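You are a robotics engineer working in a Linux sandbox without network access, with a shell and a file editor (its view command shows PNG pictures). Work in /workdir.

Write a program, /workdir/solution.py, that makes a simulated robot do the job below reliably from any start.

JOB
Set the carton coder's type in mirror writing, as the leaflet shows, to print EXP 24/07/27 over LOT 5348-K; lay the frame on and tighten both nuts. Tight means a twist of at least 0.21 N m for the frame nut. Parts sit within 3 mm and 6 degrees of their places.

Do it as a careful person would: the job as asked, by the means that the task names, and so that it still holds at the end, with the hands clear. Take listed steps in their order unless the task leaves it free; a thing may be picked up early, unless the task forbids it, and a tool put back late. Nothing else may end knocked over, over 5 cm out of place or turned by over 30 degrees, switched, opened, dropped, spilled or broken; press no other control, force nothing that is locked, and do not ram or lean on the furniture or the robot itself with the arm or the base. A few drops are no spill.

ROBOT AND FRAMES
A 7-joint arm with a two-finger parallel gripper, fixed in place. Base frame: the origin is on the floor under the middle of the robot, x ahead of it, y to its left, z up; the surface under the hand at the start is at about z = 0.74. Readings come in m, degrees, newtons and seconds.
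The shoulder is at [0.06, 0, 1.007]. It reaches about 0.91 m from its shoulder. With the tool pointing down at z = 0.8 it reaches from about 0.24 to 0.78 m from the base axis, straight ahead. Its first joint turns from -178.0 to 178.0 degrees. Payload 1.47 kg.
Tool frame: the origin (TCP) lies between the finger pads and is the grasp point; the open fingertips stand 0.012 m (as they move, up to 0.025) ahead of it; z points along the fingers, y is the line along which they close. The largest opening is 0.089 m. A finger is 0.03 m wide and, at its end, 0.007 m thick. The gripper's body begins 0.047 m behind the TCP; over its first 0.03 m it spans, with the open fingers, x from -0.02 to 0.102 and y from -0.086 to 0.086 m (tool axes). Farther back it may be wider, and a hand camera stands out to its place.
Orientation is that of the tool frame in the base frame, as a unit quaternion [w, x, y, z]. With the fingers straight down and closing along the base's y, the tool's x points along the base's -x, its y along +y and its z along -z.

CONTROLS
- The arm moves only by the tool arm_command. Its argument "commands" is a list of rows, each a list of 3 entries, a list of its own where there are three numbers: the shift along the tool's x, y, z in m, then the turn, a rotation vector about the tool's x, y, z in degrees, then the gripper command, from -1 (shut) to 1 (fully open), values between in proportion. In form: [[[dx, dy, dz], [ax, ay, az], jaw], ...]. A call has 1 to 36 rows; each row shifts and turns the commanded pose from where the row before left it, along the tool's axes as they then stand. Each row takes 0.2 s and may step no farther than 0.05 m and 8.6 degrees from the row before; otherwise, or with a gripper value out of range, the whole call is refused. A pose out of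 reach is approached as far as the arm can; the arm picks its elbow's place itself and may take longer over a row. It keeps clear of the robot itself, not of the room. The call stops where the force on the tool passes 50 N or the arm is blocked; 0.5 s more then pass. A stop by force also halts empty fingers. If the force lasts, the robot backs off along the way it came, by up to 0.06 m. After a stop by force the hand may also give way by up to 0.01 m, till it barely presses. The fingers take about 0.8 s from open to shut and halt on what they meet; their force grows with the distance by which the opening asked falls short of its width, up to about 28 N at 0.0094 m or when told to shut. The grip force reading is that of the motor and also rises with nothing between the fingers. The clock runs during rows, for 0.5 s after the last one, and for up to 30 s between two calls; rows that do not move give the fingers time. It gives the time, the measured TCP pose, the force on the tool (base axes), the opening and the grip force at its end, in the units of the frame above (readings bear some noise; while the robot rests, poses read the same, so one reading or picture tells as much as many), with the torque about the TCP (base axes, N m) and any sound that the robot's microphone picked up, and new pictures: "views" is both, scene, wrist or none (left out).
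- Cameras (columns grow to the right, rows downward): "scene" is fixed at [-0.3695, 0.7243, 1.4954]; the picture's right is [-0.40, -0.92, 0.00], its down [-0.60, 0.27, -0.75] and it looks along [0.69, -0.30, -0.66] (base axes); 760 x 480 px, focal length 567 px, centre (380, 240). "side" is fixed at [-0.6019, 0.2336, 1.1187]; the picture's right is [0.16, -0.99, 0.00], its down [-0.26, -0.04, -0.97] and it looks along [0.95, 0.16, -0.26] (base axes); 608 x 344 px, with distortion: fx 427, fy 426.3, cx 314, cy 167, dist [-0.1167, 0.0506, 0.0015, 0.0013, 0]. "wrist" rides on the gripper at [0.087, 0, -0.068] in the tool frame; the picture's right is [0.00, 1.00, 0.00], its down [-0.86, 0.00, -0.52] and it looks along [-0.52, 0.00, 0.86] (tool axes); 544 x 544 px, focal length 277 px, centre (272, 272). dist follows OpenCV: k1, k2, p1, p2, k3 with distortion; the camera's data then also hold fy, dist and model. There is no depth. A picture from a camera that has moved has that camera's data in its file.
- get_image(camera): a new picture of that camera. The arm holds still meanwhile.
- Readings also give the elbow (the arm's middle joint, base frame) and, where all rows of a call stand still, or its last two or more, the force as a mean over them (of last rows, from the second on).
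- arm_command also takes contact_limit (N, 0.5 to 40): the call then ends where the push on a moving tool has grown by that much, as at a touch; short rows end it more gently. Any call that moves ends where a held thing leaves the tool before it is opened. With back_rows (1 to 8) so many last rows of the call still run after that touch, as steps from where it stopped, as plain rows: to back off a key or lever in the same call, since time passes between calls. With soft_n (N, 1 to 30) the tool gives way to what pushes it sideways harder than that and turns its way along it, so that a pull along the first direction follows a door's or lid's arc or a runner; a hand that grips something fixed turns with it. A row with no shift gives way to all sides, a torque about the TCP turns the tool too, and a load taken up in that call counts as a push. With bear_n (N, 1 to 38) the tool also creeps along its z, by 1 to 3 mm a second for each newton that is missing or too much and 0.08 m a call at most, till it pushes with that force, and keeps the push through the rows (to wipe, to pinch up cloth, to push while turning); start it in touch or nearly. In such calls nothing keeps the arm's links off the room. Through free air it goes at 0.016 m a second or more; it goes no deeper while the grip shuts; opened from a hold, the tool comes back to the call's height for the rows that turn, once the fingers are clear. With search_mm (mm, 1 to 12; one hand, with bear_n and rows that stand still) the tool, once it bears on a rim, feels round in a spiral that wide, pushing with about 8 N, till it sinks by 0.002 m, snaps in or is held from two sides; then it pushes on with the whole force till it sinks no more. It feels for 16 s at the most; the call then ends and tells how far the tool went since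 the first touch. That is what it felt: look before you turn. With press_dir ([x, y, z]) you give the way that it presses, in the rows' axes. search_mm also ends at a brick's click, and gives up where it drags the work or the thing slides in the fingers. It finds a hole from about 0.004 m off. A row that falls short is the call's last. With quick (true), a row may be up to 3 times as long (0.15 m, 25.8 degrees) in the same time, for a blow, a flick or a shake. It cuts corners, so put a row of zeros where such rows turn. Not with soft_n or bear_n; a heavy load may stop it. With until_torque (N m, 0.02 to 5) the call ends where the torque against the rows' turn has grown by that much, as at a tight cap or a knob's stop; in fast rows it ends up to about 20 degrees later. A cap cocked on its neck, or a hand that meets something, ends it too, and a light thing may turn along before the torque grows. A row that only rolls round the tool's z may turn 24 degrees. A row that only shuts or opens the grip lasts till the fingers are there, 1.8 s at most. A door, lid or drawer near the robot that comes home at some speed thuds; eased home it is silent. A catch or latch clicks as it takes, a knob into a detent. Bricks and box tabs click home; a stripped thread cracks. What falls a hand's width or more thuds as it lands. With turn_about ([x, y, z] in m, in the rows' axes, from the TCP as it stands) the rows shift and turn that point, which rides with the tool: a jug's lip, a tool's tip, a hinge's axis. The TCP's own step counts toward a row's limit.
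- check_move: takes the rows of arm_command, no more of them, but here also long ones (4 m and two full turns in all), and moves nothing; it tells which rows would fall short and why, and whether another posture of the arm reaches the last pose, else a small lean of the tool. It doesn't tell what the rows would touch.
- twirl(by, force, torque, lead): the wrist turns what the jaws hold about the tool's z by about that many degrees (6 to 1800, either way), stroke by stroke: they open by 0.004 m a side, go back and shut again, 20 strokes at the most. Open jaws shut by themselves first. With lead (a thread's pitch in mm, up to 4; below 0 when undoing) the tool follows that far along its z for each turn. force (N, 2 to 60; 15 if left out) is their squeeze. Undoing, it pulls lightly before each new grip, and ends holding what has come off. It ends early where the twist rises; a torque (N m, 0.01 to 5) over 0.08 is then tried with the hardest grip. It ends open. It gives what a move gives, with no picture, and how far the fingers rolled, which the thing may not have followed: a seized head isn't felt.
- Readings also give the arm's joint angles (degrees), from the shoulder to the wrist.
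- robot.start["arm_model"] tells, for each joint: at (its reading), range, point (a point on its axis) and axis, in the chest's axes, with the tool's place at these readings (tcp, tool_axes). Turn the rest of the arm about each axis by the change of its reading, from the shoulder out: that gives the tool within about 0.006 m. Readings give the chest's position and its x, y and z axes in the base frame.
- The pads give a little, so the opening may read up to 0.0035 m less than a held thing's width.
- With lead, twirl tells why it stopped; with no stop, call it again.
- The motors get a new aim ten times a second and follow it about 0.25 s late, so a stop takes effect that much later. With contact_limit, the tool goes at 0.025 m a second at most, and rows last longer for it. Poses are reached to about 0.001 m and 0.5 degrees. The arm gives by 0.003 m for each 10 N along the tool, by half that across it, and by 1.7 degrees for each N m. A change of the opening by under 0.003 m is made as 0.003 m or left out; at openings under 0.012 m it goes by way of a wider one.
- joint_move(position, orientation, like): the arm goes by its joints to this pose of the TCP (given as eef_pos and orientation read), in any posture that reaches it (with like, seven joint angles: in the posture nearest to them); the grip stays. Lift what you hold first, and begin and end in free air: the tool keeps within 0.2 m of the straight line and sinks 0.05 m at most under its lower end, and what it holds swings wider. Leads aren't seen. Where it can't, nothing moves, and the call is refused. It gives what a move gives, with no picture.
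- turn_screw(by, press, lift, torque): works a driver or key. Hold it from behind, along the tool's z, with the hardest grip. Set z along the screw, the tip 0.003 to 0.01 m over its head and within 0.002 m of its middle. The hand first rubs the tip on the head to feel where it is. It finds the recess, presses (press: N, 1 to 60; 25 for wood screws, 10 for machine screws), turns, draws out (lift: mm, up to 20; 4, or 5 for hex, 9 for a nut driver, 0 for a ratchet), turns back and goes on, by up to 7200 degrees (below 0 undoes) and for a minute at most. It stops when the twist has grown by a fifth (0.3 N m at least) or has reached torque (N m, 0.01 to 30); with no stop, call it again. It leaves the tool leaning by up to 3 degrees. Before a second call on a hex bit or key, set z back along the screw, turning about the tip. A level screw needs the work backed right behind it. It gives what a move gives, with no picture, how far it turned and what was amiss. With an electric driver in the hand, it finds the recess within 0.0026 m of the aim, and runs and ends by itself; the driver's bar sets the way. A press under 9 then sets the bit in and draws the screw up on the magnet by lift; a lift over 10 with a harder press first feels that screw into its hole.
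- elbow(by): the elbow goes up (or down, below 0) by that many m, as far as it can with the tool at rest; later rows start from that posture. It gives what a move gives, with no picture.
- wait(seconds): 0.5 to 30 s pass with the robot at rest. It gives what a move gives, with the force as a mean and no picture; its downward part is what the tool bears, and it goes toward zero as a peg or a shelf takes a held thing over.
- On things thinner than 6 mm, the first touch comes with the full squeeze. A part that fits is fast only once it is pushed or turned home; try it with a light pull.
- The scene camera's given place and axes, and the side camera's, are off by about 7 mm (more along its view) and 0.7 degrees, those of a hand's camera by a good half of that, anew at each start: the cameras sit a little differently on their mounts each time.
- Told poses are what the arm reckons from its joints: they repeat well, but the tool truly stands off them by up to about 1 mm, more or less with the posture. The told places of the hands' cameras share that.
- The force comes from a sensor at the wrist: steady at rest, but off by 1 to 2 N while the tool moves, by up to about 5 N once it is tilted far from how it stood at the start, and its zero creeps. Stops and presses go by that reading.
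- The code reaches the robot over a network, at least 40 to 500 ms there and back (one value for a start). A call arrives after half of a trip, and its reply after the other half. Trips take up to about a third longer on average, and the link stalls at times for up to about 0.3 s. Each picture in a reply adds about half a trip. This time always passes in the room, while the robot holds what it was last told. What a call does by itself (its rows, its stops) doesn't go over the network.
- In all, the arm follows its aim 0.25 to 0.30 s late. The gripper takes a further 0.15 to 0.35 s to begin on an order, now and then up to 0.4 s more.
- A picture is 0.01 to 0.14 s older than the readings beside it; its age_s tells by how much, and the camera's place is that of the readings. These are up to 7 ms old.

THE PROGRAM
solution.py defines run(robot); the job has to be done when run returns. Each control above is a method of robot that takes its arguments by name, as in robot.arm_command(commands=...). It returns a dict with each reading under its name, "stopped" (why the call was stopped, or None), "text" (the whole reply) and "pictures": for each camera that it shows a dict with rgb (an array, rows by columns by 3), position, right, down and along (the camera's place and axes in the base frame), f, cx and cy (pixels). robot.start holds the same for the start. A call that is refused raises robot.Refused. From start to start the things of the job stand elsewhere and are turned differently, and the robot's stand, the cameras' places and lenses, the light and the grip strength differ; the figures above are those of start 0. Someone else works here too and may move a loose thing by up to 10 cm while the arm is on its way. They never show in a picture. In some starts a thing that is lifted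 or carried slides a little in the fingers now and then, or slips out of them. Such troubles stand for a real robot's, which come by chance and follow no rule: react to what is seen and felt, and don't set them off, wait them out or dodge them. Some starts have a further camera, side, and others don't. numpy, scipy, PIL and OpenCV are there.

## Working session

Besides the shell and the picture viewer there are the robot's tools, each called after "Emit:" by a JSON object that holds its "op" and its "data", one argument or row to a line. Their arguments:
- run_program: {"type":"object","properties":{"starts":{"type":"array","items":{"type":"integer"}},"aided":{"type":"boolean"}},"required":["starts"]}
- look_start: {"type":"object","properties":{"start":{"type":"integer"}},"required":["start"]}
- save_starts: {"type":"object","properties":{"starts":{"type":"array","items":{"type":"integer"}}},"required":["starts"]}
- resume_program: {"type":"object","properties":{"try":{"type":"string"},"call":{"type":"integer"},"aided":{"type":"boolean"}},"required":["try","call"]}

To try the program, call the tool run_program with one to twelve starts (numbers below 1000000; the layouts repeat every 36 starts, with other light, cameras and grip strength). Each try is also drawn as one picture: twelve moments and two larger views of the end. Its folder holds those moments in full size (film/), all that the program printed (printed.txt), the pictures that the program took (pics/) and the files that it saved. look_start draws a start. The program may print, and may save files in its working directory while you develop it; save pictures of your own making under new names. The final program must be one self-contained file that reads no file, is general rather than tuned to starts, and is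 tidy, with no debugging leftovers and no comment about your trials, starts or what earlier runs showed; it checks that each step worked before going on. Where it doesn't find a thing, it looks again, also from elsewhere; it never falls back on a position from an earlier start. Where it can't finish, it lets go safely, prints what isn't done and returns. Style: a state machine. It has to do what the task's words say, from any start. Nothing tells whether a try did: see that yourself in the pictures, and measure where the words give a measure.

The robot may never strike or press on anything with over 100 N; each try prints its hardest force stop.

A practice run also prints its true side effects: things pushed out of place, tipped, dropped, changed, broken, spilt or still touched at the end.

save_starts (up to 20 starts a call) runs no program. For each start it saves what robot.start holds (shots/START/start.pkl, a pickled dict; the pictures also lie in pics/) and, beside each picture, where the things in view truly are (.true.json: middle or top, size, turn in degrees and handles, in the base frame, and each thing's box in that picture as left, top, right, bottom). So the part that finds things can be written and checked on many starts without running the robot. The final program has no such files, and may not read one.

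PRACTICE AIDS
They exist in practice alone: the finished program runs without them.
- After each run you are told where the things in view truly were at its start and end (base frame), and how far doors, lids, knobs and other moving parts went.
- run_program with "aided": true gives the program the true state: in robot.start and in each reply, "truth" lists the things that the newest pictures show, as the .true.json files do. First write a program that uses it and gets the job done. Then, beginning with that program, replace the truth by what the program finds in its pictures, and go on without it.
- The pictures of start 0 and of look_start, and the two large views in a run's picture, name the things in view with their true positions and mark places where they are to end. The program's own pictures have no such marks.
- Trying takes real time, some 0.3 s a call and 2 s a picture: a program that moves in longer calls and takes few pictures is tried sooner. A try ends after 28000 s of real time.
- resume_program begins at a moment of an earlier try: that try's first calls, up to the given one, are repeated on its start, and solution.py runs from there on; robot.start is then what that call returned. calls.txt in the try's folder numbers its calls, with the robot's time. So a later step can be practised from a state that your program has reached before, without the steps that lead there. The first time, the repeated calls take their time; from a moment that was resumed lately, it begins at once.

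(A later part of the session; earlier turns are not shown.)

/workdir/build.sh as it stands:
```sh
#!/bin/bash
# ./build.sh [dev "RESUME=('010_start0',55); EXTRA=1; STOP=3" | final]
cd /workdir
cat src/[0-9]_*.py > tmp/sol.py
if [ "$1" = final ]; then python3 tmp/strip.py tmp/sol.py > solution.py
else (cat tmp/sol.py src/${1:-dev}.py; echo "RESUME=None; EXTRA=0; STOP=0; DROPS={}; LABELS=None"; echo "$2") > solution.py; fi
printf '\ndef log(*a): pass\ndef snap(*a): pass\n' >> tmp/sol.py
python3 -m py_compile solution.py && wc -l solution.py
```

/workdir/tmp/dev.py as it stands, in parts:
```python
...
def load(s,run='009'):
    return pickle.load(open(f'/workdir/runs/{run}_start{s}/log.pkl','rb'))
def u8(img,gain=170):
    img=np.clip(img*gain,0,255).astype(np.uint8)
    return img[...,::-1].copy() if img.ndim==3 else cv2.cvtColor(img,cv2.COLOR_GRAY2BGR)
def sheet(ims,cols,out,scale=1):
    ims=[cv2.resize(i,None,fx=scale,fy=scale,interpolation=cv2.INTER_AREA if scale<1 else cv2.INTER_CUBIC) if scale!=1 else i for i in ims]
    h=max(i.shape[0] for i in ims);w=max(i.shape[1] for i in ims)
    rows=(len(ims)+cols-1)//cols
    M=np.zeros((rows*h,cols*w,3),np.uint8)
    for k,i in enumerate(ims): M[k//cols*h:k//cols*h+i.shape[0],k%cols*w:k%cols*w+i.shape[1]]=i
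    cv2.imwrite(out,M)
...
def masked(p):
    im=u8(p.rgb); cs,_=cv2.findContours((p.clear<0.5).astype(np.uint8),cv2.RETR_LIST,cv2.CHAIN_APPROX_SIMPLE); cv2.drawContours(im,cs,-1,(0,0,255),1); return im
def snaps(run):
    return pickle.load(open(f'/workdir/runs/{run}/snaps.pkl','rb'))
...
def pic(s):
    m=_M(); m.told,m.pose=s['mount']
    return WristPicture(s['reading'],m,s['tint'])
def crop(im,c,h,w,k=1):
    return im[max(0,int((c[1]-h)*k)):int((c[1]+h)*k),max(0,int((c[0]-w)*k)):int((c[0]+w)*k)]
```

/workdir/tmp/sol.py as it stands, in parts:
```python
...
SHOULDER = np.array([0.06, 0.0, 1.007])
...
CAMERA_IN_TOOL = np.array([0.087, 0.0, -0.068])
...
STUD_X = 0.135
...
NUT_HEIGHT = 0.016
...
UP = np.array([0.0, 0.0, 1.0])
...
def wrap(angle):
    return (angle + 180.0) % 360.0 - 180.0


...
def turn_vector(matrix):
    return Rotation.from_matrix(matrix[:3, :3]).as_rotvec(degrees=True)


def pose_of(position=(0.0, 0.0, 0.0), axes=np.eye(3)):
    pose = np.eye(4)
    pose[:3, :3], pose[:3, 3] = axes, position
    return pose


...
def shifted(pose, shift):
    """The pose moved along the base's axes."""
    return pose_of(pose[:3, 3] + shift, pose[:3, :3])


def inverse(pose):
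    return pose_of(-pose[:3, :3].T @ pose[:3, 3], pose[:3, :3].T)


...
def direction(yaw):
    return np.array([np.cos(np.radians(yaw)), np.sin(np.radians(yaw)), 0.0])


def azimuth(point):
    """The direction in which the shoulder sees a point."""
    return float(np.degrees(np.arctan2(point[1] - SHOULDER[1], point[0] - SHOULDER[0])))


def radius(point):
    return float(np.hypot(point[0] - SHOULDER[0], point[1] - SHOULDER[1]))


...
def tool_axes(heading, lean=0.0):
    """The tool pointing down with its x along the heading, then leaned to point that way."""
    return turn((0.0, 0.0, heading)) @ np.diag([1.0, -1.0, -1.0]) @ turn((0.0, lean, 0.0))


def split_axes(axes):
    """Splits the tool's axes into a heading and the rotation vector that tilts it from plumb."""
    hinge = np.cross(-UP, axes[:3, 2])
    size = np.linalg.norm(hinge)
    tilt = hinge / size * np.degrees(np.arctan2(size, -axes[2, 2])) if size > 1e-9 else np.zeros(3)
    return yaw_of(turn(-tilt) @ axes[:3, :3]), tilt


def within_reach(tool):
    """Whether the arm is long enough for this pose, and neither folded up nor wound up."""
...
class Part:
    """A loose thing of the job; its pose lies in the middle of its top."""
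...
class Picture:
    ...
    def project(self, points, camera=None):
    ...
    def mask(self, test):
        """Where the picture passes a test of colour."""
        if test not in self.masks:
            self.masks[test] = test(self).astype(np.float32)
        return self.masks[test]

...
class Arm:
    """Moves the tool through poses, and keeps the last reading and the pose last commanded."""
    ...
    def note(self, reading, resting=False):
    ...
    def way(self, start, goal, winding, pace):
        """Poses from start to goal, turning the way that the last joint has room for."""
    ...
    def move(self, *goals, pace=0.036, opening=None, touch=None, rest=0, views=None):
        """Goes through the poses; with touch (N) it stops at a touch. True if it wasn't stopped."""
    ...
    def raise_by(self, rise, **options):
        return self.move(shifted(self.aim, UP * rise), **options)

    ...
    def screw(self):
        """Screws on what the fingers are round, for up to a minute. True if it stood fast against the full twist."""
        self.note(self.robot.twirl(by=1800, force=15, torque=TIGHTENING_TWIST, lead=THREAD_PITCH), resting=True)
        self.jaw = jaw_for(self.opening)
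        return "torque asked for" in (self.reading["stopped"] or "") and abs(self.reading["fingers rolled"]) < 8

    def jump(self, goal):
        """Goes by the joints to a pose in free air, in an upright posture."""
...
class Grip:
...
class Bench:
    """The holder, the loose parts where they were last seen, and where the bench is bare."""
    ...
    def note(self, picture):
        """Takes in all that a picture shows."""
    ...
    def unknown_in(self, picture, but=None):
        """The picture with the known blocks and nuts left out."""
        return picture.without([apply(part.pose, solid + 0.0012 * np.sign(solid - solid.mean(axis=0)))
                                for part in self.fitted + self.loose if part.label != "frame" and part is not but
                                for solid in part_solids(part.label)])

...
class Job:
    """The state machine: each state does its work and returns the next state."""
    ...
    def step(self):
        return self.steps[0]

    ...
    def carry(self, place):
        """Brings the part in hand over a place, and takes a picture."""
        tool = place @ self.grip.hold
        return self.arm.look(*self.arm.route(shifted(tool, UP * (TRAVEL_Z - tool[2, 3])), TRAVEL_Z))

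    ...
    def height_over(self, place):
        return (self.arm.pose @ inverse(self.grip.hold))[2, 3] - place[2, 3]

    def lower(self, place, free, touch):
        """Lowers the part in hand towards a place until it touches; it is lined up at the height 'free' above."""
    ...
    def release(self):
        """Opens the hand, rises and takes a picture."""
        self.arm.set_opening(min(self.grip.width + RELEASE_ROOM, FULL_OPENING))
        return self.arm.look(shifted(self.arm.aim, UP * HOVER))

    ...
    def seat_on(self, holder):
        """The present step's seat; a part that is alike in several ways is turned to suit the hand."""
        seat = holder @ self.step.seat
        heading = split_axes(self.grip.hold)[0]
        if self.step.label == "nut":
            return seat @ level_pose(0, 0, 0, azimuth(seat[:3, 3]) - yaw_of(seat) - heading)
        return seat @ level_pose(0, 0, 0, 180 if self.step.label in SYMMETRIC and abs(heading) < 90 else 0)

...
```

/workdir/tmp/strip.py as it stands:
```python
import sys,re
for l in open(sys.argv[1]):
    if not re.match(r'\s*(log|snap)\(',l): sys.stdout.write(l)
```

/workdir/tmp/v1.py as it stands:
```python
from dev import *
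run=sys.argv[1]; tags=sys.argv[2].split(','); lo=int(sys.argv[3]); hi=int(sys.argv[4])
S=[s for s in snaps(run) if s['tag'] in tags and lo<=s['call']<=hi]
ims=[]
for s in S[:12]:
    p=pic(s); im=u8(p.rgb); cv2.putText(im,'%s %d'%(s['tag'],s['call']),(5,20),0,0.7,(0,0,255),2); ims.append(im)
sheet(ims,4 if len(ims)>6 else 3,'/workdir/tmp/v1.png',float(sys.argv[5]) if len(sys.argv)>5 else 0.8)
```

```bash
cd /workdir
cd tmp && python3 - <<'E'
from dev import *
for run in ['016_start37','016_start40','016_start44','016_start48','012_start3','012_start14','012_start28','019_start0','019_start14']:
    try: S=snaps(run)
    except Exception as e: print(run,e); continue
    J=np.array([s['reading']['joint angles'] for s in S])
    print(run,len(J),J.min(0).round(),J.max(0).round())
st=pickle.load(open('/workdir/shots/0/start.pkl','rb'))
print(st['arm_model'])
S=snaps('019_start0')
for s in S:
    if 190<s['call']<256: print(s['call'],s['tag'],s['reading']['joint angles'],np.round(s['reading']['elbow'],2))
E
grep -h -m3 -A3 "check_move" /workdir/runs/00*/printed.txt | head -20; tail -5 /workdir/runs/019_start14/calls.txt
```

```text
016_start37 60 [   3.   -4.    3.   62.  -23.   26. -134.] [ 69.  56.  32. 148.   2.  62.  38.]
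016_start40 24 [-28.  17.  30.  65. -56.  22. -84.] [ 59.  64.  62. 130. -23.  69. 117.]
016_start44 72 [-32.   8. -16.  52. -76.  12. -94.] [ 73.  68.  64. 145.   9.  68. 122.]
016_start48 65 [ -47.  -25.    9.   57.  -49.   21. -106.] [ 72.  63.  95. 166.  45.  67.  99.]
012_start3 63 [ -51.  -16.  -46.   73.  -18.   23. -117.] [  9.  50.  32. 169.  32.  57.  61.]
012_start14 13 [ -3.  -2.  15.  84. -17.  26. -77.] [ 25.  46.  40. 156.   4.  53.  25.]
012_start28 32 [ -37.  -21.  -22.   79.  -13.   29. -128.] [ 29.  48.  31. 171.   9.  55. 140.]
019_start0 76 [-111.  -68.   21.   30. -167.  -96.  -94.] [ 36.  34. 174. 159.  48.  56. 152.]
019_start14 97 [-138.  -31.   10.  145.  -38.  -15. -174.] [ -1.  38. 150. 157.  82.  60.  35.]
{'at': [63.3, -5.87, 1.21, 103.06, 0.12, 82.81, -115.51], 'range': [[-175.0, 175.0], [-116.0, 118.0], [-175.0, 175.0], [-3.0, 181.0], [-175.0, 175.0], [-95.0, 178.0], [-175.0, 175.0]], 'point': [[0.06, 0.0, 0.0], [0.06, 0.0, 0.0], [0.0465, -0.0268, 0.2915], [0.069, 0.0204, 0.2968], [0.2194, 0.3359, 0.3309], [0.2194, 0.3359, 0.3309], [0.2521, 0.4044, 0.2338]], 'axis': [[0.0, 0.0, 1.0], [-0.8934, 0.4494, 0.0], [-0.046, -0.0914, 0.9948], [-0.9026, 0.4305, -0.0022], [0.4273, 0.8954, -0.1252], [-0.9025, 0.4307, -0.0002], [0.0001, -0.0001, -1.0]], 'slides': [False, False, False, False, False, False, False], 'tcp': [0.2522, 0.4044, 0.0841], 'tool_axes': [[-1.0, 0.0, -0.0001], [0.0, 1.0, -0.0001], [0.0001, -0.0001, -1.0]]}
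196 search [-58.6, 8.1, 122.5, 141.3, -14.7, 24.1, 11.1] [0.1  0.01 1.3 ]
197 examine [-58.7, 7.1, 119.0, 147.2, -14.4, 22.1, 10.2] [0.1  0.02 1.3 ]
198 examine [-53.0, 3.7, 125.1, 145.6, -15.2, 22.6, 23.1] [0.09 0.04 1.3 ]
199 examine [-58.7, 7.0, 108.2, 145.9, -9.4, 22.0, -4.8] [0.11 0.01 1.3 ]
210 down [-94.5, -6.5, 140.8, 123.5, -157.5, -16.8, 62.9] [0.1  0.07 1.29]
211 search [-86.1, -30.4, 110.8, 110.2, -133.3, -46.7, 138.7] [0.1  0.17 1.25]
212 examine [-93.1, -33.0, 121.0, 112.2, -125.3, -38.4, 131.2] [0.12 0.18 1.24]
213 examine [-80.1, -36.4, 117.7, 109.8, -127.0, -38.9, 144.7] [0.07 0.2  1.23]
214 examine [-107.6, -33.4, 124.5, 110.4, -122.6, -41.0, 118.9] [0.16 0.16 1.23]
224 search [-82.5, -29.4, 112.6, 109.7, -135.5, -46.3, 141.1] [0.09 0.17 1.25]
225 missed [-96.2, -50.9, 122.2, 93.0, -132.7, -63.5, 144.1] [0.13 0.24 1.17]
226 search [-72.5, -25.8, 104.7, 115.2, -142.8, -50.0, 145.3] [0.07 0.15 1.27]
227 missed [-95.5, -51.1, 121.4, 93.6, -132.1, -63.5, 143.7] [0.13 0.24 1.17]
228 search [-72.4, -25.9, 104.8, 115.2, -143.2, -50.2, 145.7] [0.07 0.15 1.26]
237 search [-86.9, -30.4, 112.1, 109.3, -133.7, -46.5, 139.5] [0.1  0.17 1.25]
238 examine [-87.1, -36.6, 130.7, 104.0, -119.8, -33.8, 128.5] [0.09 0.2  1.22]
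239 examine [-74.5, -39.8, 126.8, 100.9, -123.8, -34.0, 143.6] [0.04 0.22 1.21]
240 examine [-101.1, -36.9, 135.1, 102.0, -117.6, -36.5, 117.5] [0.14 0.2  1.22]
241 examine [-84.3, -30.7, 122.6, 113.0, -129.8, -37.6, 134.8] [0.09 0.18 1.24]
242 examine [-71.2, -34.1, 119.4, 110.6, -131.5, -38.2, 148.2] [0.04 0.19 1.23]
243 examine [-99.1, -31.0, 126.3, 111.3, -127.0, -40.0, 122.0] [0.13 0.17 1.24]
244 search [-89.8, -30.2, 114.2, 108.6, -133.5, -45.1, 139.4] [0.11 0.17 1.25]
245 examine [-95.6, -29.7, 115.6, 117.1, -132.1, -41.3, 135.7] [0.12 0.16 1.25]
246 examine [-82.9, -33.0, 113.5, 114.8, -132.9, -42.1, 148.7] [0.09 0.18 1.24]
247 examine [-111.3, -30.1, 119.5, 115.0, -129.9, -43.6, 122.9] [0.16 0.14 1.25]
253 search [-100.7, -63.2, 174.2, 44.0, -166.6, -95.2, 62.1] [0.12 0.28 1.09]
180 431.0 s arm_command
181 432.6 s arm_command
182 434.0 s arm_command
183 435.4 s arm_command
184 436.7 s arm_command
```

```bash
cd /workdir && cat > src/exp3.py <<'E'


def log(*a): pass
def snap(*a): pass
def run(robot):
    arm = Arm(robot)
    def rows(poses):
        steps = [inverse(a) @ b for a, b in zip(poses, poses[1:])]
        return [[s[:3, 3].tolist(), turn_vector(s).tolist(), 1.0] for s in steps]
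    home = pose_of((0.40, 0.15, 0.95), tool_axes(20.0))
    arm.jump(home); print(arm.reading["joint angles"], arm.reading["clock"])
    import time
    out = []
    for r in (0.3, 0.4, 0.5, 0.6):
        for lean_dir in (0, 45, 90, 135, 180):
            line = ""
            for flip in (0, 1):
                for lean in (30, 45):
                    p = SHOULDER + r * direction(20); p[2] = 0.79
                    axes = tool_axes(20 + lean_dir + 180 * flip, lean * (-1 if flip else 1))
                    goal = pose_of(p, axes)
                    poses = [arm.aim] + arm.way(arm.aim, shifted(goal, UP * 0.06), arm.reading["joint angles"][6], 0.036)[0] + [goal]
                    t = time.time()
                    o = robot.check_move(commands=rows(poses[::2] + [goal]))
                    out.append((r, lean_dir, flip, lean, within_reach(goal), o["text"], list(o.keys())))
    import pickle; pickle.dump(out, open("out.pkl", "wb"))
    print(out[0]); print(robot.wait(seconds=0.5)["clock"])
E
./build.sh exp3 ""
```

```text
1891 solution.py
```

Emit:
{"op": "run_program", "data": {
  "starts": [14]
}}

```text
start 14: the program ran to its end; ended at 31 s after 82 calls; force stops 0; side effects: none; picture: runs/020_start14/film.png
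truly, at the start (base frame, m): expiry word type block middle [0.308, 0.228, 0.757], turned -165.0 degrees; figure two type block middle [0.54, -0.162, 0.761], turned -97.0 degrees; figure four type block middle [0.611, -0.12, 0.761], turned -97.0 degrees; slash type block middle [0.418, 0.395, 0.761], turned -90.0 degrees; figure nought type block middle [0.409, -0.147, 0.761], turned -97.0 degrees; figure seven type block middle [0.55, 0.445, 0.761], turned -90.0 degrees; slash type block middle [0.352, 0.395, 0.761], turned -90.0 degrees; figure two type block middle [0.484, 0.395, 0.761], turned -90.0 degrees; figure seven type block middle [0.606, -0.17, 0.761], turned -97.0 degrees; lot word type block middle [0.483, 0.532, 0.757], turned 177.0 degrees; figure five type block middle [0.415, -0.097, 0.761], turned -97.0 degrees; figure three type block middle [0.48, -0.105, 0.761], turned -97.0 degrees; figure four type block middle [0.55, 0.395, 0.761], turned -90.0 degrees; figure eight type block middle [0.484, 0.445, 0.761], turned -90.0 degrees; dash type block middle [0.352, 0.445, 0.761], turned -90.0 degrees; letter k type block middle [0.546, -0.112, 0.761], turned -97.0 degrees
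truly, at the end (base frame, m): expiry word type block middle [0.308, 0.228, 0.757], turned -165.0 degrees; figure two type block middle [0.54, -0.162, 0.761], turned -97.0 degrees; figure four type block middle [0.611, -0.12, 0.761], turned -97.0 degrees; slash type block middle [0.418, 0.395, 0.761], turned -90.0 degrees; figure nought type block middle [0.409, -0.147, 0.761], turned -97.0 degrees; figure seven type block middle [0.55, 0.445, 0.761], turned -90.0 degrees; slash type block middle [0.352, 0.395, 0.761], turned -90.0 degrees; figure two type block middle [0.484, 0.395, 0.761], turned -90.0 degrees; figure seven type block middle [0.606, -0.17, 0.761], turned -97.0 degrees; lot word type block middle [0.483, 0.532, 0.757], turned 177.0 degrees; figure five type block middle [0.415, -0.097, 0.761], turned -97.0 degrees; figure three type block middle [0.48, -0.105, 0.761], turned -97.0 degrees; figure four type block middle [0.55, 0.395, 0.761], turned -90.0 degrees; figure eight type block middle [0.484, 0.445, 0.761], turned -90.0 degrees; dash type block middle [0.352, 0.445, 0.761], turned -90.0 degrees; letter k type block middle [0.546, -0.112, 0.761], turned -97.0 degrees
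[21.6, -17.7, 2.3, 137.9, 0.5, 59.8, 3.3] 3.8
(0.3, 0, 0, 30, np.False_, 'every row is in reach', ['stopped', 'text', 'every row is in reach', 'pictures'])
30.7
```

```bash
cd /workdir && python3 - <<'E'
import pickle
out=pickle.load(open('runs/020_start14/out.pkl','rb'))
seen=set()
for r,d,f,l,w,t,k in out:
    ok='short' not in t
    if not ok or not w: print(r,d,f,l,w,t.replace('\n',' / ')[:230])
E
```

```text
0.3 0 0 30 False every row is in reach
0.3 0 0 45 False every row is in reach
0.3 0 1 30 False would fall short: row 13, 14, 15 (row 13: the arm would meet the robot's body; short by 0.008 m and 12.0 degrees; another posture of the arm reaches the last pose)
0.3 0 1 45 False would fall short: row 11, 12, 13, 14, 15 (row 11: joint 4, 7 at its end (1 is at the shoulder); short by 0.005 m and 7.0 degrees; another posture of the arm reaches the last pose)
0.3 45 0 45 False every row is in reach
0.3 45 1 45 False every row is in reach
0.3 135 0 45 False every row is in reach
0.3 180 0 30 False every row is in reach
0.3 180 0 45 False every row is in reach
0.4 0 1 30 False every row is in reach
0.4 0 1 45 False every row is in reach
0.4 180 0 30 False every row is in reach
0.4 180 0 45 False every row is in reach
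0.5 0 1 30 False every row is in reach
0.5 0 1 45 False every row is in reach
0.5 180 0 30 False every row is in reach
0.5 180 0 45 False every row is in reach
0.6 0 1 30 False every row is in reach
0.6 0 1 45 False every row is in reach
0.6 135 0 30 False every row is in reach
0.6 135 0 45 False would fall short: row 10, 11, 12 (row 10: the arm is stretched; short by 0.006 m and 3.0 degrees; no clear posture reaches the last pose from here; it does with the tool turned by [19.0, -9.0, -21.0] degrees about the base axes)
0.6 135 1 30 False every row is in reach
0.6 135 1 45 False would fall short: row 5, 6 (row 5: the arm is stretched; short by 0.018 m and 4.0 degrees; no clear posture reaches the last pose from here; it does with the tool turned by [19.0, -9.0, -21.0] degrees about the base axes)
0.6 180 0 30 False would fall short: row 14, 15 (row 14: joint 7 at its end (1 is at the shoulder); short by 0.054 m and 6.0 degrees; no clear posture reaches the last pose from here; it does with the tool turned by [5.0, -14.0, 0.0] degrees about t
0.6 180 0 45 False would fall short: row 12, 13, 14, 15 (row 12: the arm is stretched; short by 0.021 m and 14.0 degrees; no clear posture reaches the last pose from here; it does with the tool turned by [10.0, -28.0, 0.0] degrees about the base axe
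0.6 180 1 30 False would fall short: row 4, 5 (row 4: the arm is stretched; short by 0.016 m and 1.0 degrees; no clear posture reaches the last pose from here; it does with the tool turned by [5.0, -14.0, 0.0] degrees about the base axes)
0.6 180 1 45 False would fall short: row 3, 4, 5 (row 3: the arm is stretched; short by 0.013 m and 2.0 degrees; no clear posture reaches the last pose from here; it does with the tool turned by [10.0, -28.0, 0.0] degrees about the base axes)
```

```bash
cd /workdir && ./build.sh dev "" >/dev/null; cd tmp && cat > fd.py <<'E'
from dev import *
def bench_of(s):
    b=Bench(s['holder']); b.bare=np.unpackbits(s['bare'])[:b.bare.size].reshape(b.bare.shape).astype(bool)
    b.loose=[Part(l,p,.5) for l,p in s['loose']]; b.fitted=[Part(l,p,1) for l,p in s['fitted']]
    return b
def cases(runs):
    for run in runs:
        S=snaps(run)
        for i,s in enumerate(S):
            if s['tag']=='search': yield run,s
E
python3 - <<'E'
from fd import *
ims=[]
for run,call in (('018_start3',25),('019_start14',25),('019_start14',94),('019_start28',42),('019_start28',174),('019_start3',199)):
    s=[s for s in snaps(run) if s['call']==call][0]
    b=bench_of(s); p=b.unknown_in(pic(s))
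    im=masked(p); m=p.mask(cream)*p.clear
    ims+= [im, u8(m,255)]
sheet(ims,4,'v1.png',0.8)
E
```

```text
(no output)
```

View /workdir/tmp/v1.png

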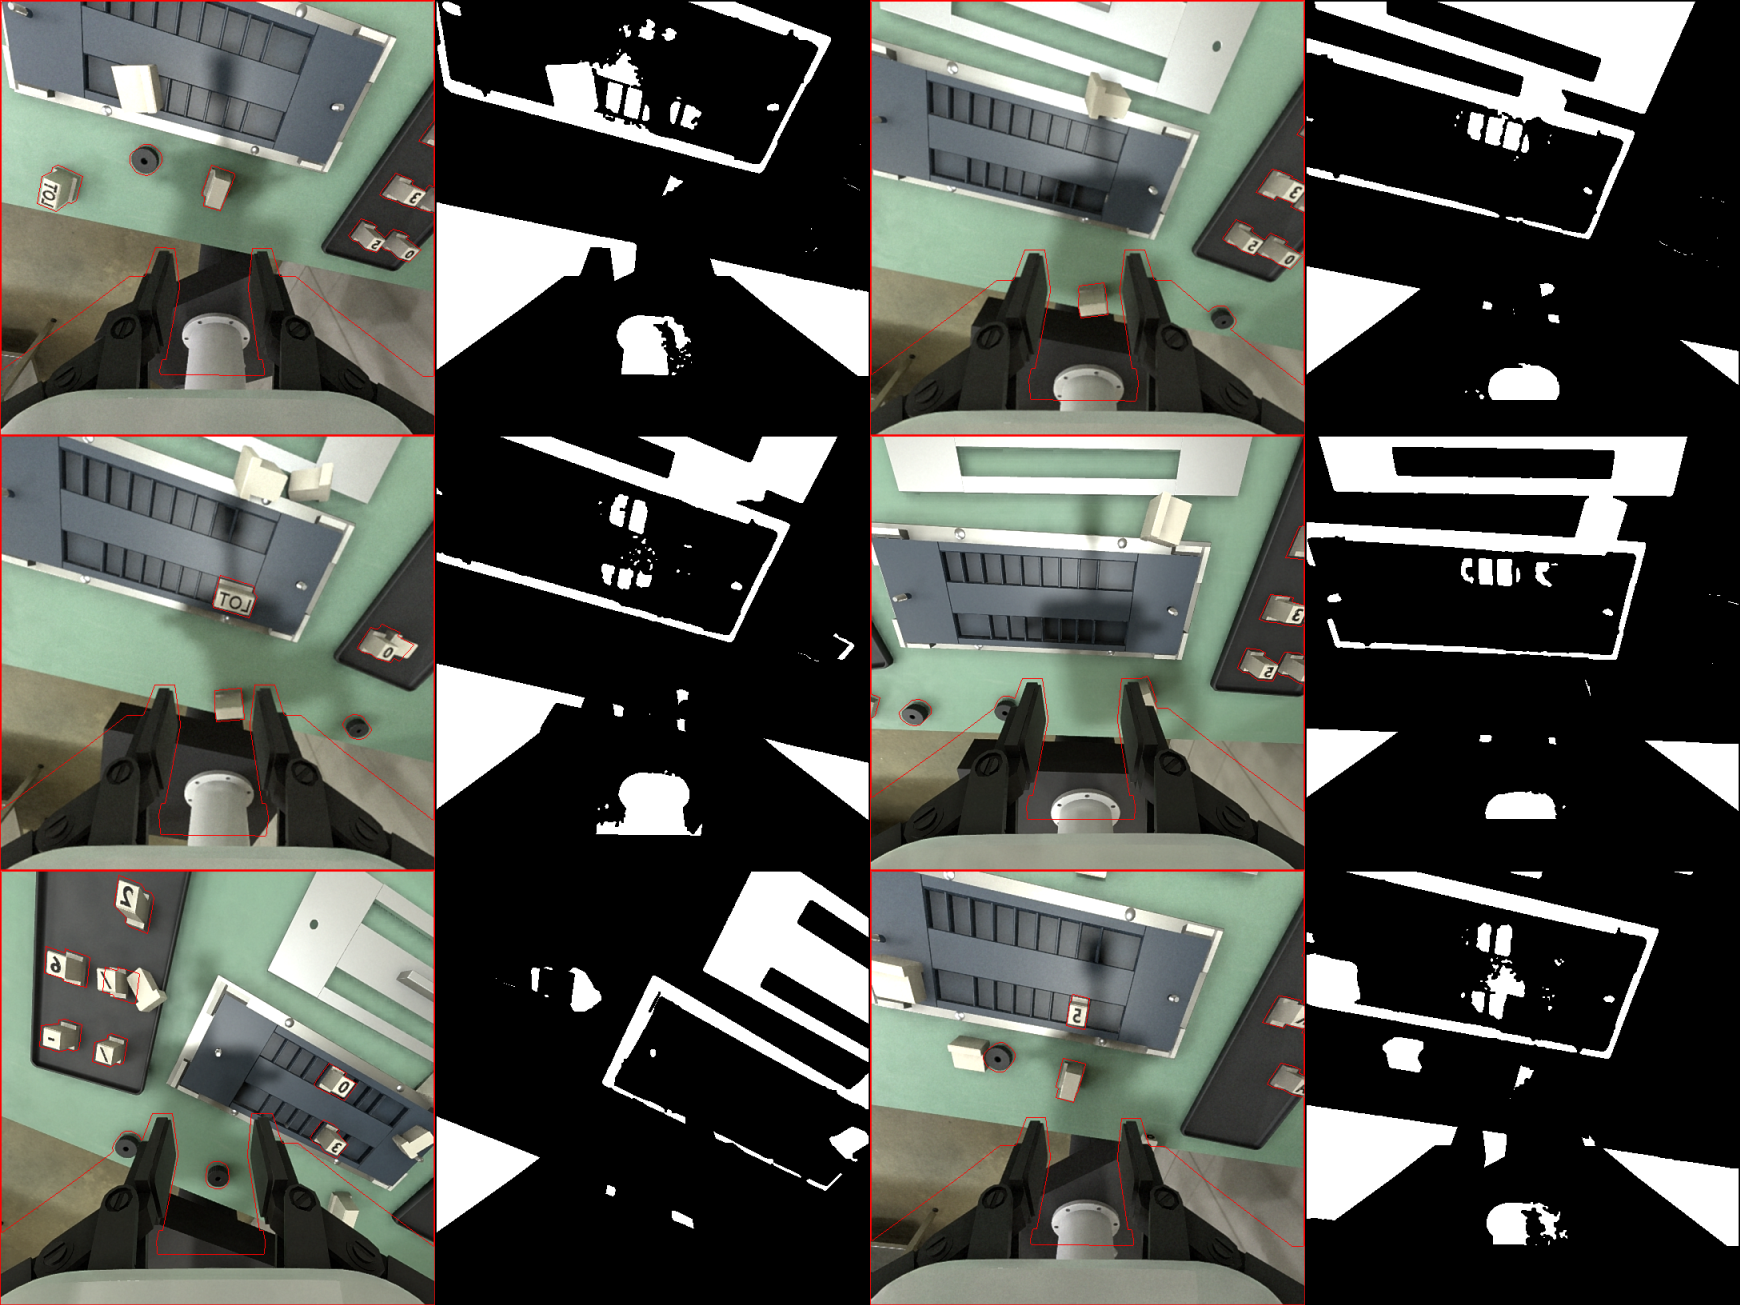

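```bash
cd /workdir/tmp && cat > mk.py <<'E'
from fd import *
out=[]
for run in ['018_start3','018_start28','019_start0','019_start3','019_start14','019_start28']:
    S=snaps(run); i=0
    while i<len(S):
        if S[i]['tag']=='examine' and i+2<len(S) and all(x['tag']=='examine' for x in S[i:i+3]):
            T=S[i:i+3]; i+=3
            p=pic(T[0]); eye=p.tool[:3,3]+p.tool[:3,:3]@CAMERA_IN_TOOL
            if abs(eye[2]-0.94)>0.005: continue
            r=radius(eye); rs=np.linspace(0.2,0.8,601); f=rs+np.interp(rs,(0.35,0.6),(0.04,0.0))
            pt=SHOULDER+direction(azimuth(eye))*np.interp(r,f,rs); pt[2]=0.76
            out.append(dict(run=run,call=T[0]['call'],T=T,pt=pt,label=T[0]['label'],clipped=r<0.362))
        else: i+=1
pickle.dump(out,open('fallen.pkl','wb')); print(len(out))
ims=[]
for k,c in enumerate(out):
    p=pic(c['T'][0]); im=u8(p.rgb); px=p.project(c['pt'])
    im=cv2.copyMakeBorder(im,70,70,70,70,cv2.BORDER_CONSTANT); im=crop(im,px+70,60,60).copy(); cv2.putText(im,'%d %s'%(k,c['label']),(2,14),0,0.5,(0,0,255),2); ims.append(im)
sheet(ims,13,'v1.png',1.0)
E
python3 mk.py
```

```text
90
```

View /workdir/tmp/v1.png

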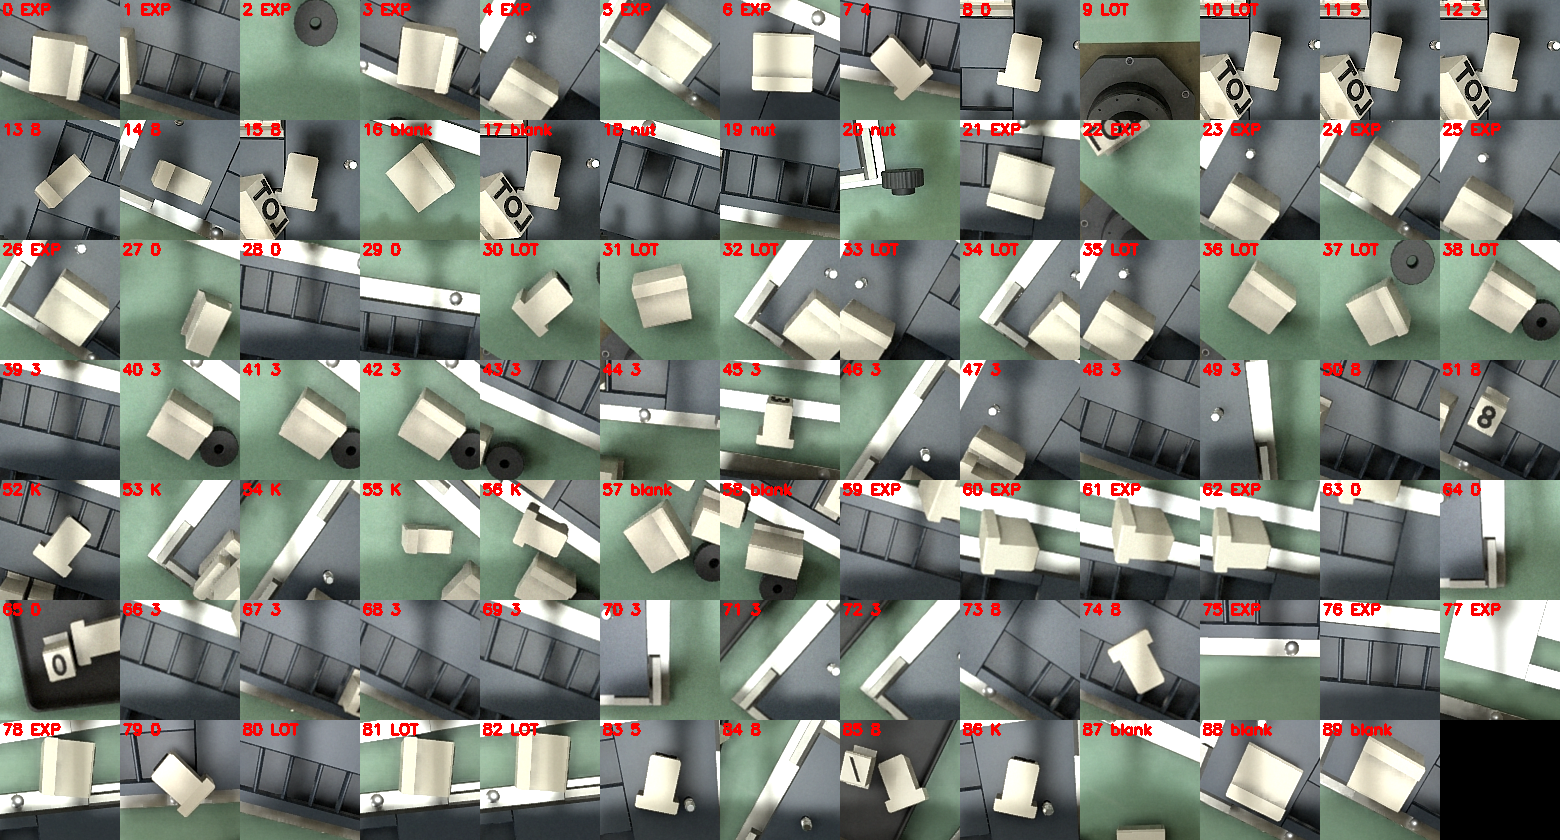

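```bash
cd /workdir/tmp && python3 - <<'E'
from fd import *
C=pickle.load(open('fallen.pkl','rb'))
ims=[]
for s in C[20]['T']:
    p=pic(s); im=u8(p.rgb,330); px=p.project(np.array([0.4518,0.2889,0.753])); ims.append(cv2.resize(crop(im,px,40,40),None,fx=6,fy=6,interpolation=cv2.INTER_CUBIC))
S=snaps('019_start0')
for s in S:
    if s['tag']=='missed' and s['call'] in (225,227):
        p=pic(s); im=u8(p.rgb,330); px=p.project(np.array([0.3647,0.3523,0.753])); ims.append(cv2.resize(crop(im,px,60,60),None,fx=4,fy=4,interpolation=cv2.INTER_CUBIC))
s=[s for s in snaps('016_start44') if s['tag']=='hover'][-1]
p=pic(s); ims.append(cv2.resize(crop(u8(p.rgb,330),(272,290),80,80),None,fx=3,fy=3,interpolation=cv2.INTER_CUBIC))
sheet(ims,3,'v1.png',1.0)
E
```

```text
(no output)
```

View /workdir/tmp/v1.png

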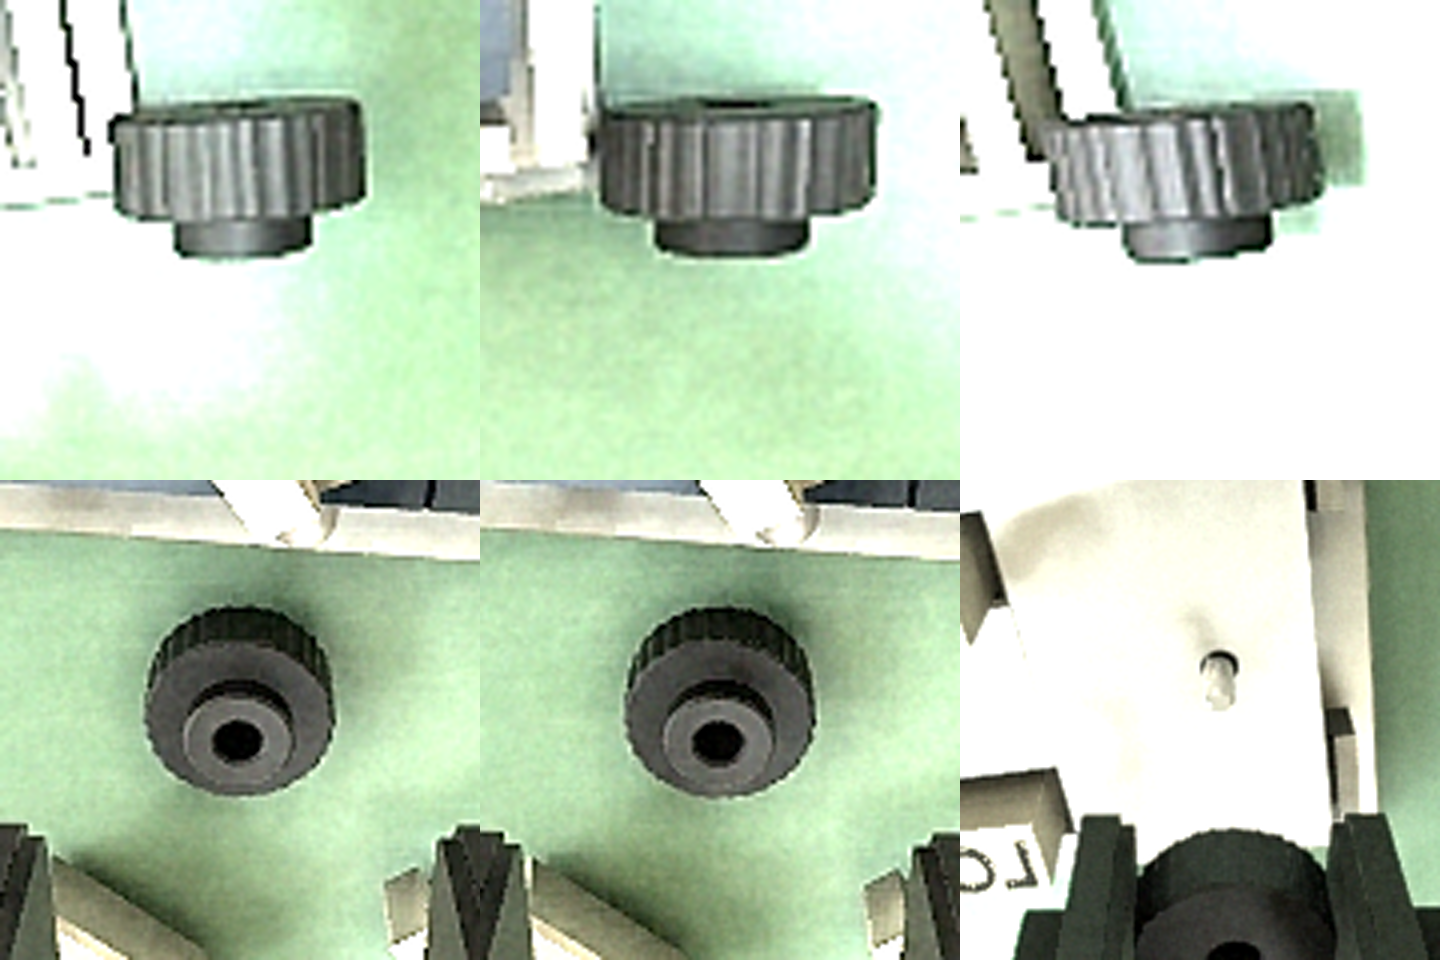

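```bash
cd /workdir
cat > src/exp3.py <<'E'


def log(*a): print(*a)
def snap(*a): pass
def run(robot):
    import pickle
    st = pickle.load(open("/workdir/runs/019_start0/states.pkl", "rb"))[-1]
    robot.start = robot.arm_command(commands=[[[0, 0, 0], [0, 0, 0], -1.0]], views="wrist")
    job = Job(robot); arm = job.arm
    arm.mount.told, arm.mount.pose = st["mount"]; arm.jaw = -1.0
    job.bench = Bench(st["holder"]); job.steps = job.steps[-1:]
    held = pose_of((0.3666 - 0.003, 0.3531 - 0.0013, 0.756))
    hold = inverse(held) @ shifted(arm.pose, (0, 0, 0.756 + 0.0116 - arm.pose[2, 3]))
    hold[:2, 3] = 0
    print(arm.pose, arm.opening)
    arm.raise_by(0.1); arm.jump(pose_of((0.3, 0.35, 0.95), tool_axes(55.0)))
    job.grip = Grip(hold, 0.042, 0.027, True); job.part = Part("nut", held, 1)
    job.step.seat = pose_of((-STUD_X, 0, NUT_HEIGHT))
    seat = job.seat_on(job.bench.holder)
    job.carry(seat); job.lower(seat, 0.022, 3.0)
    arm.note(robot.arm_command(commands=[[[0.0] * 3, [0.0] * 3, -1.0]] * 5, bear_n=8, search_mm=6), resting=True)
    print(arm.reading["stopped"], job.height_over(seat))
    for i in range(4):
        t = arm.screw(); print(t, arm.reading["stopped"], arm.reading["fingers rolled"], job.height_over(seat))
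        if t: break
    job.release()
E
./build.sh exp3 ""
```

```text
1890 solution.py
```

Emit:
{"op": "resume_program", "data": {
  "try": "019_start0",
  "call": 234
}}

```text
start 0: the program ran to its end; ended at 731 s after 13 calls; force stops 1, the hardest at 52 N; side effects: none; picture: runs/021_start0/film.png
truly, at the start (base frame, m): expiry word type block middle [0.356, 0.256, 0.757], turned 60.0 degrees; figure two type block middle [0.626, 0.277, 0.761], turned -38.0 degrees; figure four type block middle [0.626, 0.36, 0.761], turned -38.0 degrees; slash type block middle [0.168, 0.649, 0.761], turned -59.0 degrees; figure nought type block middle [0.545, 0.172, 0.761], turned -38.0 degrees; figure seven type block middle [0.254, 0.76, 0.761], turned -59.0 degrees; slash type block middle [0.112, 0.614, 0.761], turned -59.0 degrees; figure two type block middle [0.224, 0.683, 0.761], turned -59.0 degrees; figure seven type block middle [0.666, 0.329, 0.761], turned -38.0 degrees; lot word type block middle [0.318, 0.381, 0.757], turned 167.0 degrees; figure five type block middle [0.505, 0.203, 0.761], turned -38.0 degrees; figure three type block middle [0.546, 0.255, 0.761], turned -38.0 degrees; figure four type block middle [0.281, 0.718, 0.761], turned -59.0 degrees; figure eight type block middle [0.198, 0.726, 0.761], turned -59.0 degrees; dash type block middle [0.085, 0.657, 0.761], turned -59.0 degrees; letter k type block middle [0.586, 0.307, 0.761], turned -38.0 degrees
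truly, at the end (base frame, m): expiry word type block middle [0.451, 0.434, 0.769], turned -45.0 degrees; figure two type block middle [0.626, 0.277, 0.761], turned -38.0 degrees; figure four type block middle [0.626, 0.36, 0.761], turned -38.0 degrees; slash type block middle [0.168, 0.649, 0.761], turned -59.0 degrees; figure nought type block middle [0.455, 0.386, 0.768], turned 20.0 degrees; figure seven type block middle [0.254, 0.76, 0.761], turned -59.0 degrees; slash type block middle [0.112, 0.614, 0.761], turned -59.0 degrees; figure two type block middle [0.224, 0.683, 0.761], turned -59.0 degrees; figure seven type block middle [0.666, 0.329, 0.761], turned -38.0 degrees; lot word type block middle [0.414, 0.394, 0.771], turned -102.0 degrees; figure five type block middle [0.432, 0.15, 0.748], turned 54.0 degrees; figure three type block middle [0.278, 0.293, 0.751], turned 59.0 degrees; figure four type block middle [0.28, 0.718, 0.761], turned -59.0 degrees; figure eight type block middle [0.369, 0.29, 0.748], turned -8.0 degrees; dash type block middle [0.334, 0.466, 0.769], turned -45.0 degrees; letter k type block middle [0.321, 0.479, 0.769], turned -45.0 degrees
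[[ 8.74001276e-01  4.85923366e-01  5.01986948e-04  3.66800000e-01]
 [ 4.85923366e-01 -8.73999276e-01 -1.93594967e-03  3.52900000e-01]
 [-5.01986948e-04  1.93594967e-03 -9.99998000e-01  8.49900000e-01]
 [ 0.00000000e+00  0.00000000e+00  0.00000000e+00  1.00000000e+00]] 0.0279
lowered 0.07520051595015109 False [-22.9 -32.8  59.2]
None -0.001599745180934864
False None 351.0 -0.0003997814812806144
False the force on the tool passed its limit at 52 N (the readings are from after the stop); the commanded pose is now the measured one 228.0 0.008222335583833229
False the jaws are shut, and hold nothing 0.0 0.010030258586852026
False the jaws are shut, and hold nothing 0.0 0.010030258586852026
```

```bash
cd /workdir && python3 - <<'E'
p='src/exp3.py'; s=open(p).read()
s=s.replace("arm.raise_by(0.1); arm.jump(pose_of((0.3, 0.35, 0.95), tool_axes(55.0)))","arm.raise_by(0.1); print(arm.reading['joint angles']); print(arm.jump(pose_of((0.3, 0.35, 0.95), tool_axes(55.0))), arm.reading['joint angles'], arm.reading['text'][:200])")
s=s.replace("job.carry(seat); job.lower(seat, 0.022, 3.0)","job.carry(seat); print(arm.reading['joint angles'], arm.reading['text'][:200]); job.lower(seat, 0.022, 3.0)\n    if job.height_over(seat) > 0.03: return")
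s=s.replace("    print(arm.pose, arm.opening)\n","")
s=s.replace("        try:\n","        try:\n")
s+='''
def _jump(self, goal):
        bearing = azimuth(goal[:3, 3])
        x, y, z, w = Rotation.from_matrix(goal[:3, :3]).as_quat()
        like = [bearing, 10.0, 0.0, 100.0, 0.0, 70.0, wrap(bearing - split_axes(goal)[0])]
        try:
            self.note(self.robot.joint_move(position=goal[:3, 3].tolist(), like=like,
                                            orientation=[float(v) for v in (w, x, y, z)]), resting=True)
        except self.robot.Refused as e:
            print("refused", e)
            return self.move(goal)
        return True
Arm.jump = _jump
'''
open(p,'w').write(s)
E
./build.sh exp3 ""
```

```text
1903 solution.py
```

Emit:
{"op": "resume_program", "data": {
  "try": "019_start0",
  "call": 234
}}

```text
start 0: the program ran to its end; ended at 565 s after 6 calls; force stops 0; side effects: dc nut is still touched; picture: runs/022_start0/film.png
truly, at the start (base frame, m): expiry word type block middle [0.356, 0.256, 0.757], turned 60.0 degrees; figure two type block middle [0.626, 0.277, 0.761], turned -38.0 degrees; figure four type block middle [0.626, 0.36, 0.761], turned -38.0 degrees; slash type block middle [0.168, 0.649, 0.761], turned -59.0 degrees; figure nought type block middle [0.545, 0.172, 0.761], turned -38.0 degrees; figure seven type block middle [0.254, 0.76, 0.761], turned -59.0 degrees; slash type block middle [0.112, 0.614, 0.761], turned -59.0 degrees; figure two type block middle [0.224, 0.683, 0.761], turned -59.0 degrees; figure seven type block middle [0.666, 0.329, 0.761], turned -38.0 degrees; lot word type block middle [0.318, 0.381, 0.757], turned 167.0 degrees; figure five type block middle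 [0.505, 0.203, 0.761], turned -38.0 degrees; figure three type block middle [0.546, 0.255, 0.761], turned -38.0 degrees; figure four type block middle [0.281, 0.718, 0.761], turned -59.0 degrees; figure eight type block middle [0.198, 0.726, 0.761], turned -59.0 degrees; dash type block middle [0.085, 0.657, 0.761], turned -59.0 degrees; letter k type block middle [0.586, 0.307, 0.761], turned -38.0 degrees
truly, at the end (base frame, m): expiry word type block middle [0.451, 0.435, 0.769], turned -45.0 degrees; figure two type block middle [0.626, 0.277, 0.761], turned -38.0 degrees; figure four type block middle [0.626, 0.36, 0.761], turned -38.0 degrees; slash type block middle [0.168, 0.649, 0.761], turned -59.0 degrees; figure nought type block middle [0.454, 0.387, 0.768], turned 20.0 degrees; figure seven type block middle [0.254, 0.76, 0.761], turned -59.0 degrees; slash type block middle [0.112, 0.614, 0.761], turned -59.0 degrees; figure two type block middle [0.224, 0.683, 0.761], turned -59.0 degrees; figure seven type block middle [0.666, 0.329, 0.761], turned -38.0 degrees; lot word type block middle [0.414, 0.396, 0.771], turned -102.0 degrees; figure five type block middle [0.432, 0.15, 0.748], turned 54.0 degrees; figure three type block middle [0.278, 0.293, 0.751], turned 59.0 degrees; figure four type block middle [0.28, 0.718, 0.761], turned -59.0 degrees; figure eight type block middle [0.369, 0.29, 0.748], turned -8.0 degrees; dash type block middle [0.334, 0.467, 0.769], turned -45.0 degrees; letter k type block middle [0.321, 0.48, 0.769], turned -45.0 degrees
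[-93.8, -46.5, 111.1, 81.4, -136.8, -81.0, 168.1]
refused it found no way there; nothing moved
True [-79.9, -35.8, 111.9, 94.8, -145.4, -73.3, 150.7] clock: 562.1
eef_pos: [0.3009, 0.3495, 0.9494]
orientation: [-0.001, 0.888, 0.459, 0.001]
force: [0.8, 0.0, -0.8]
wrist_torque: [0.02, 0.14, -0.01]
width: 0.0279
grip_force: 27.7
joint angles: [-79.9,
[-104.8, -73.6, 122.1, 26.2, -125.4, -91.5, 167.6] clock: 564.1
eef_pos: [0.2847, 0.5188, 0.8705]
orientation: [-0.002, 0.84, 0.542, 0.0]
force: [1.0, -0.1, -1.2]
wrist_torque: [0.02, 0.15, -0.01]
width: 0.0279
grip_force: 28.1
joint angles: [-104.8, 
lowered 0.07520051595015109 False [-22.9 -32.8  59.2]
```

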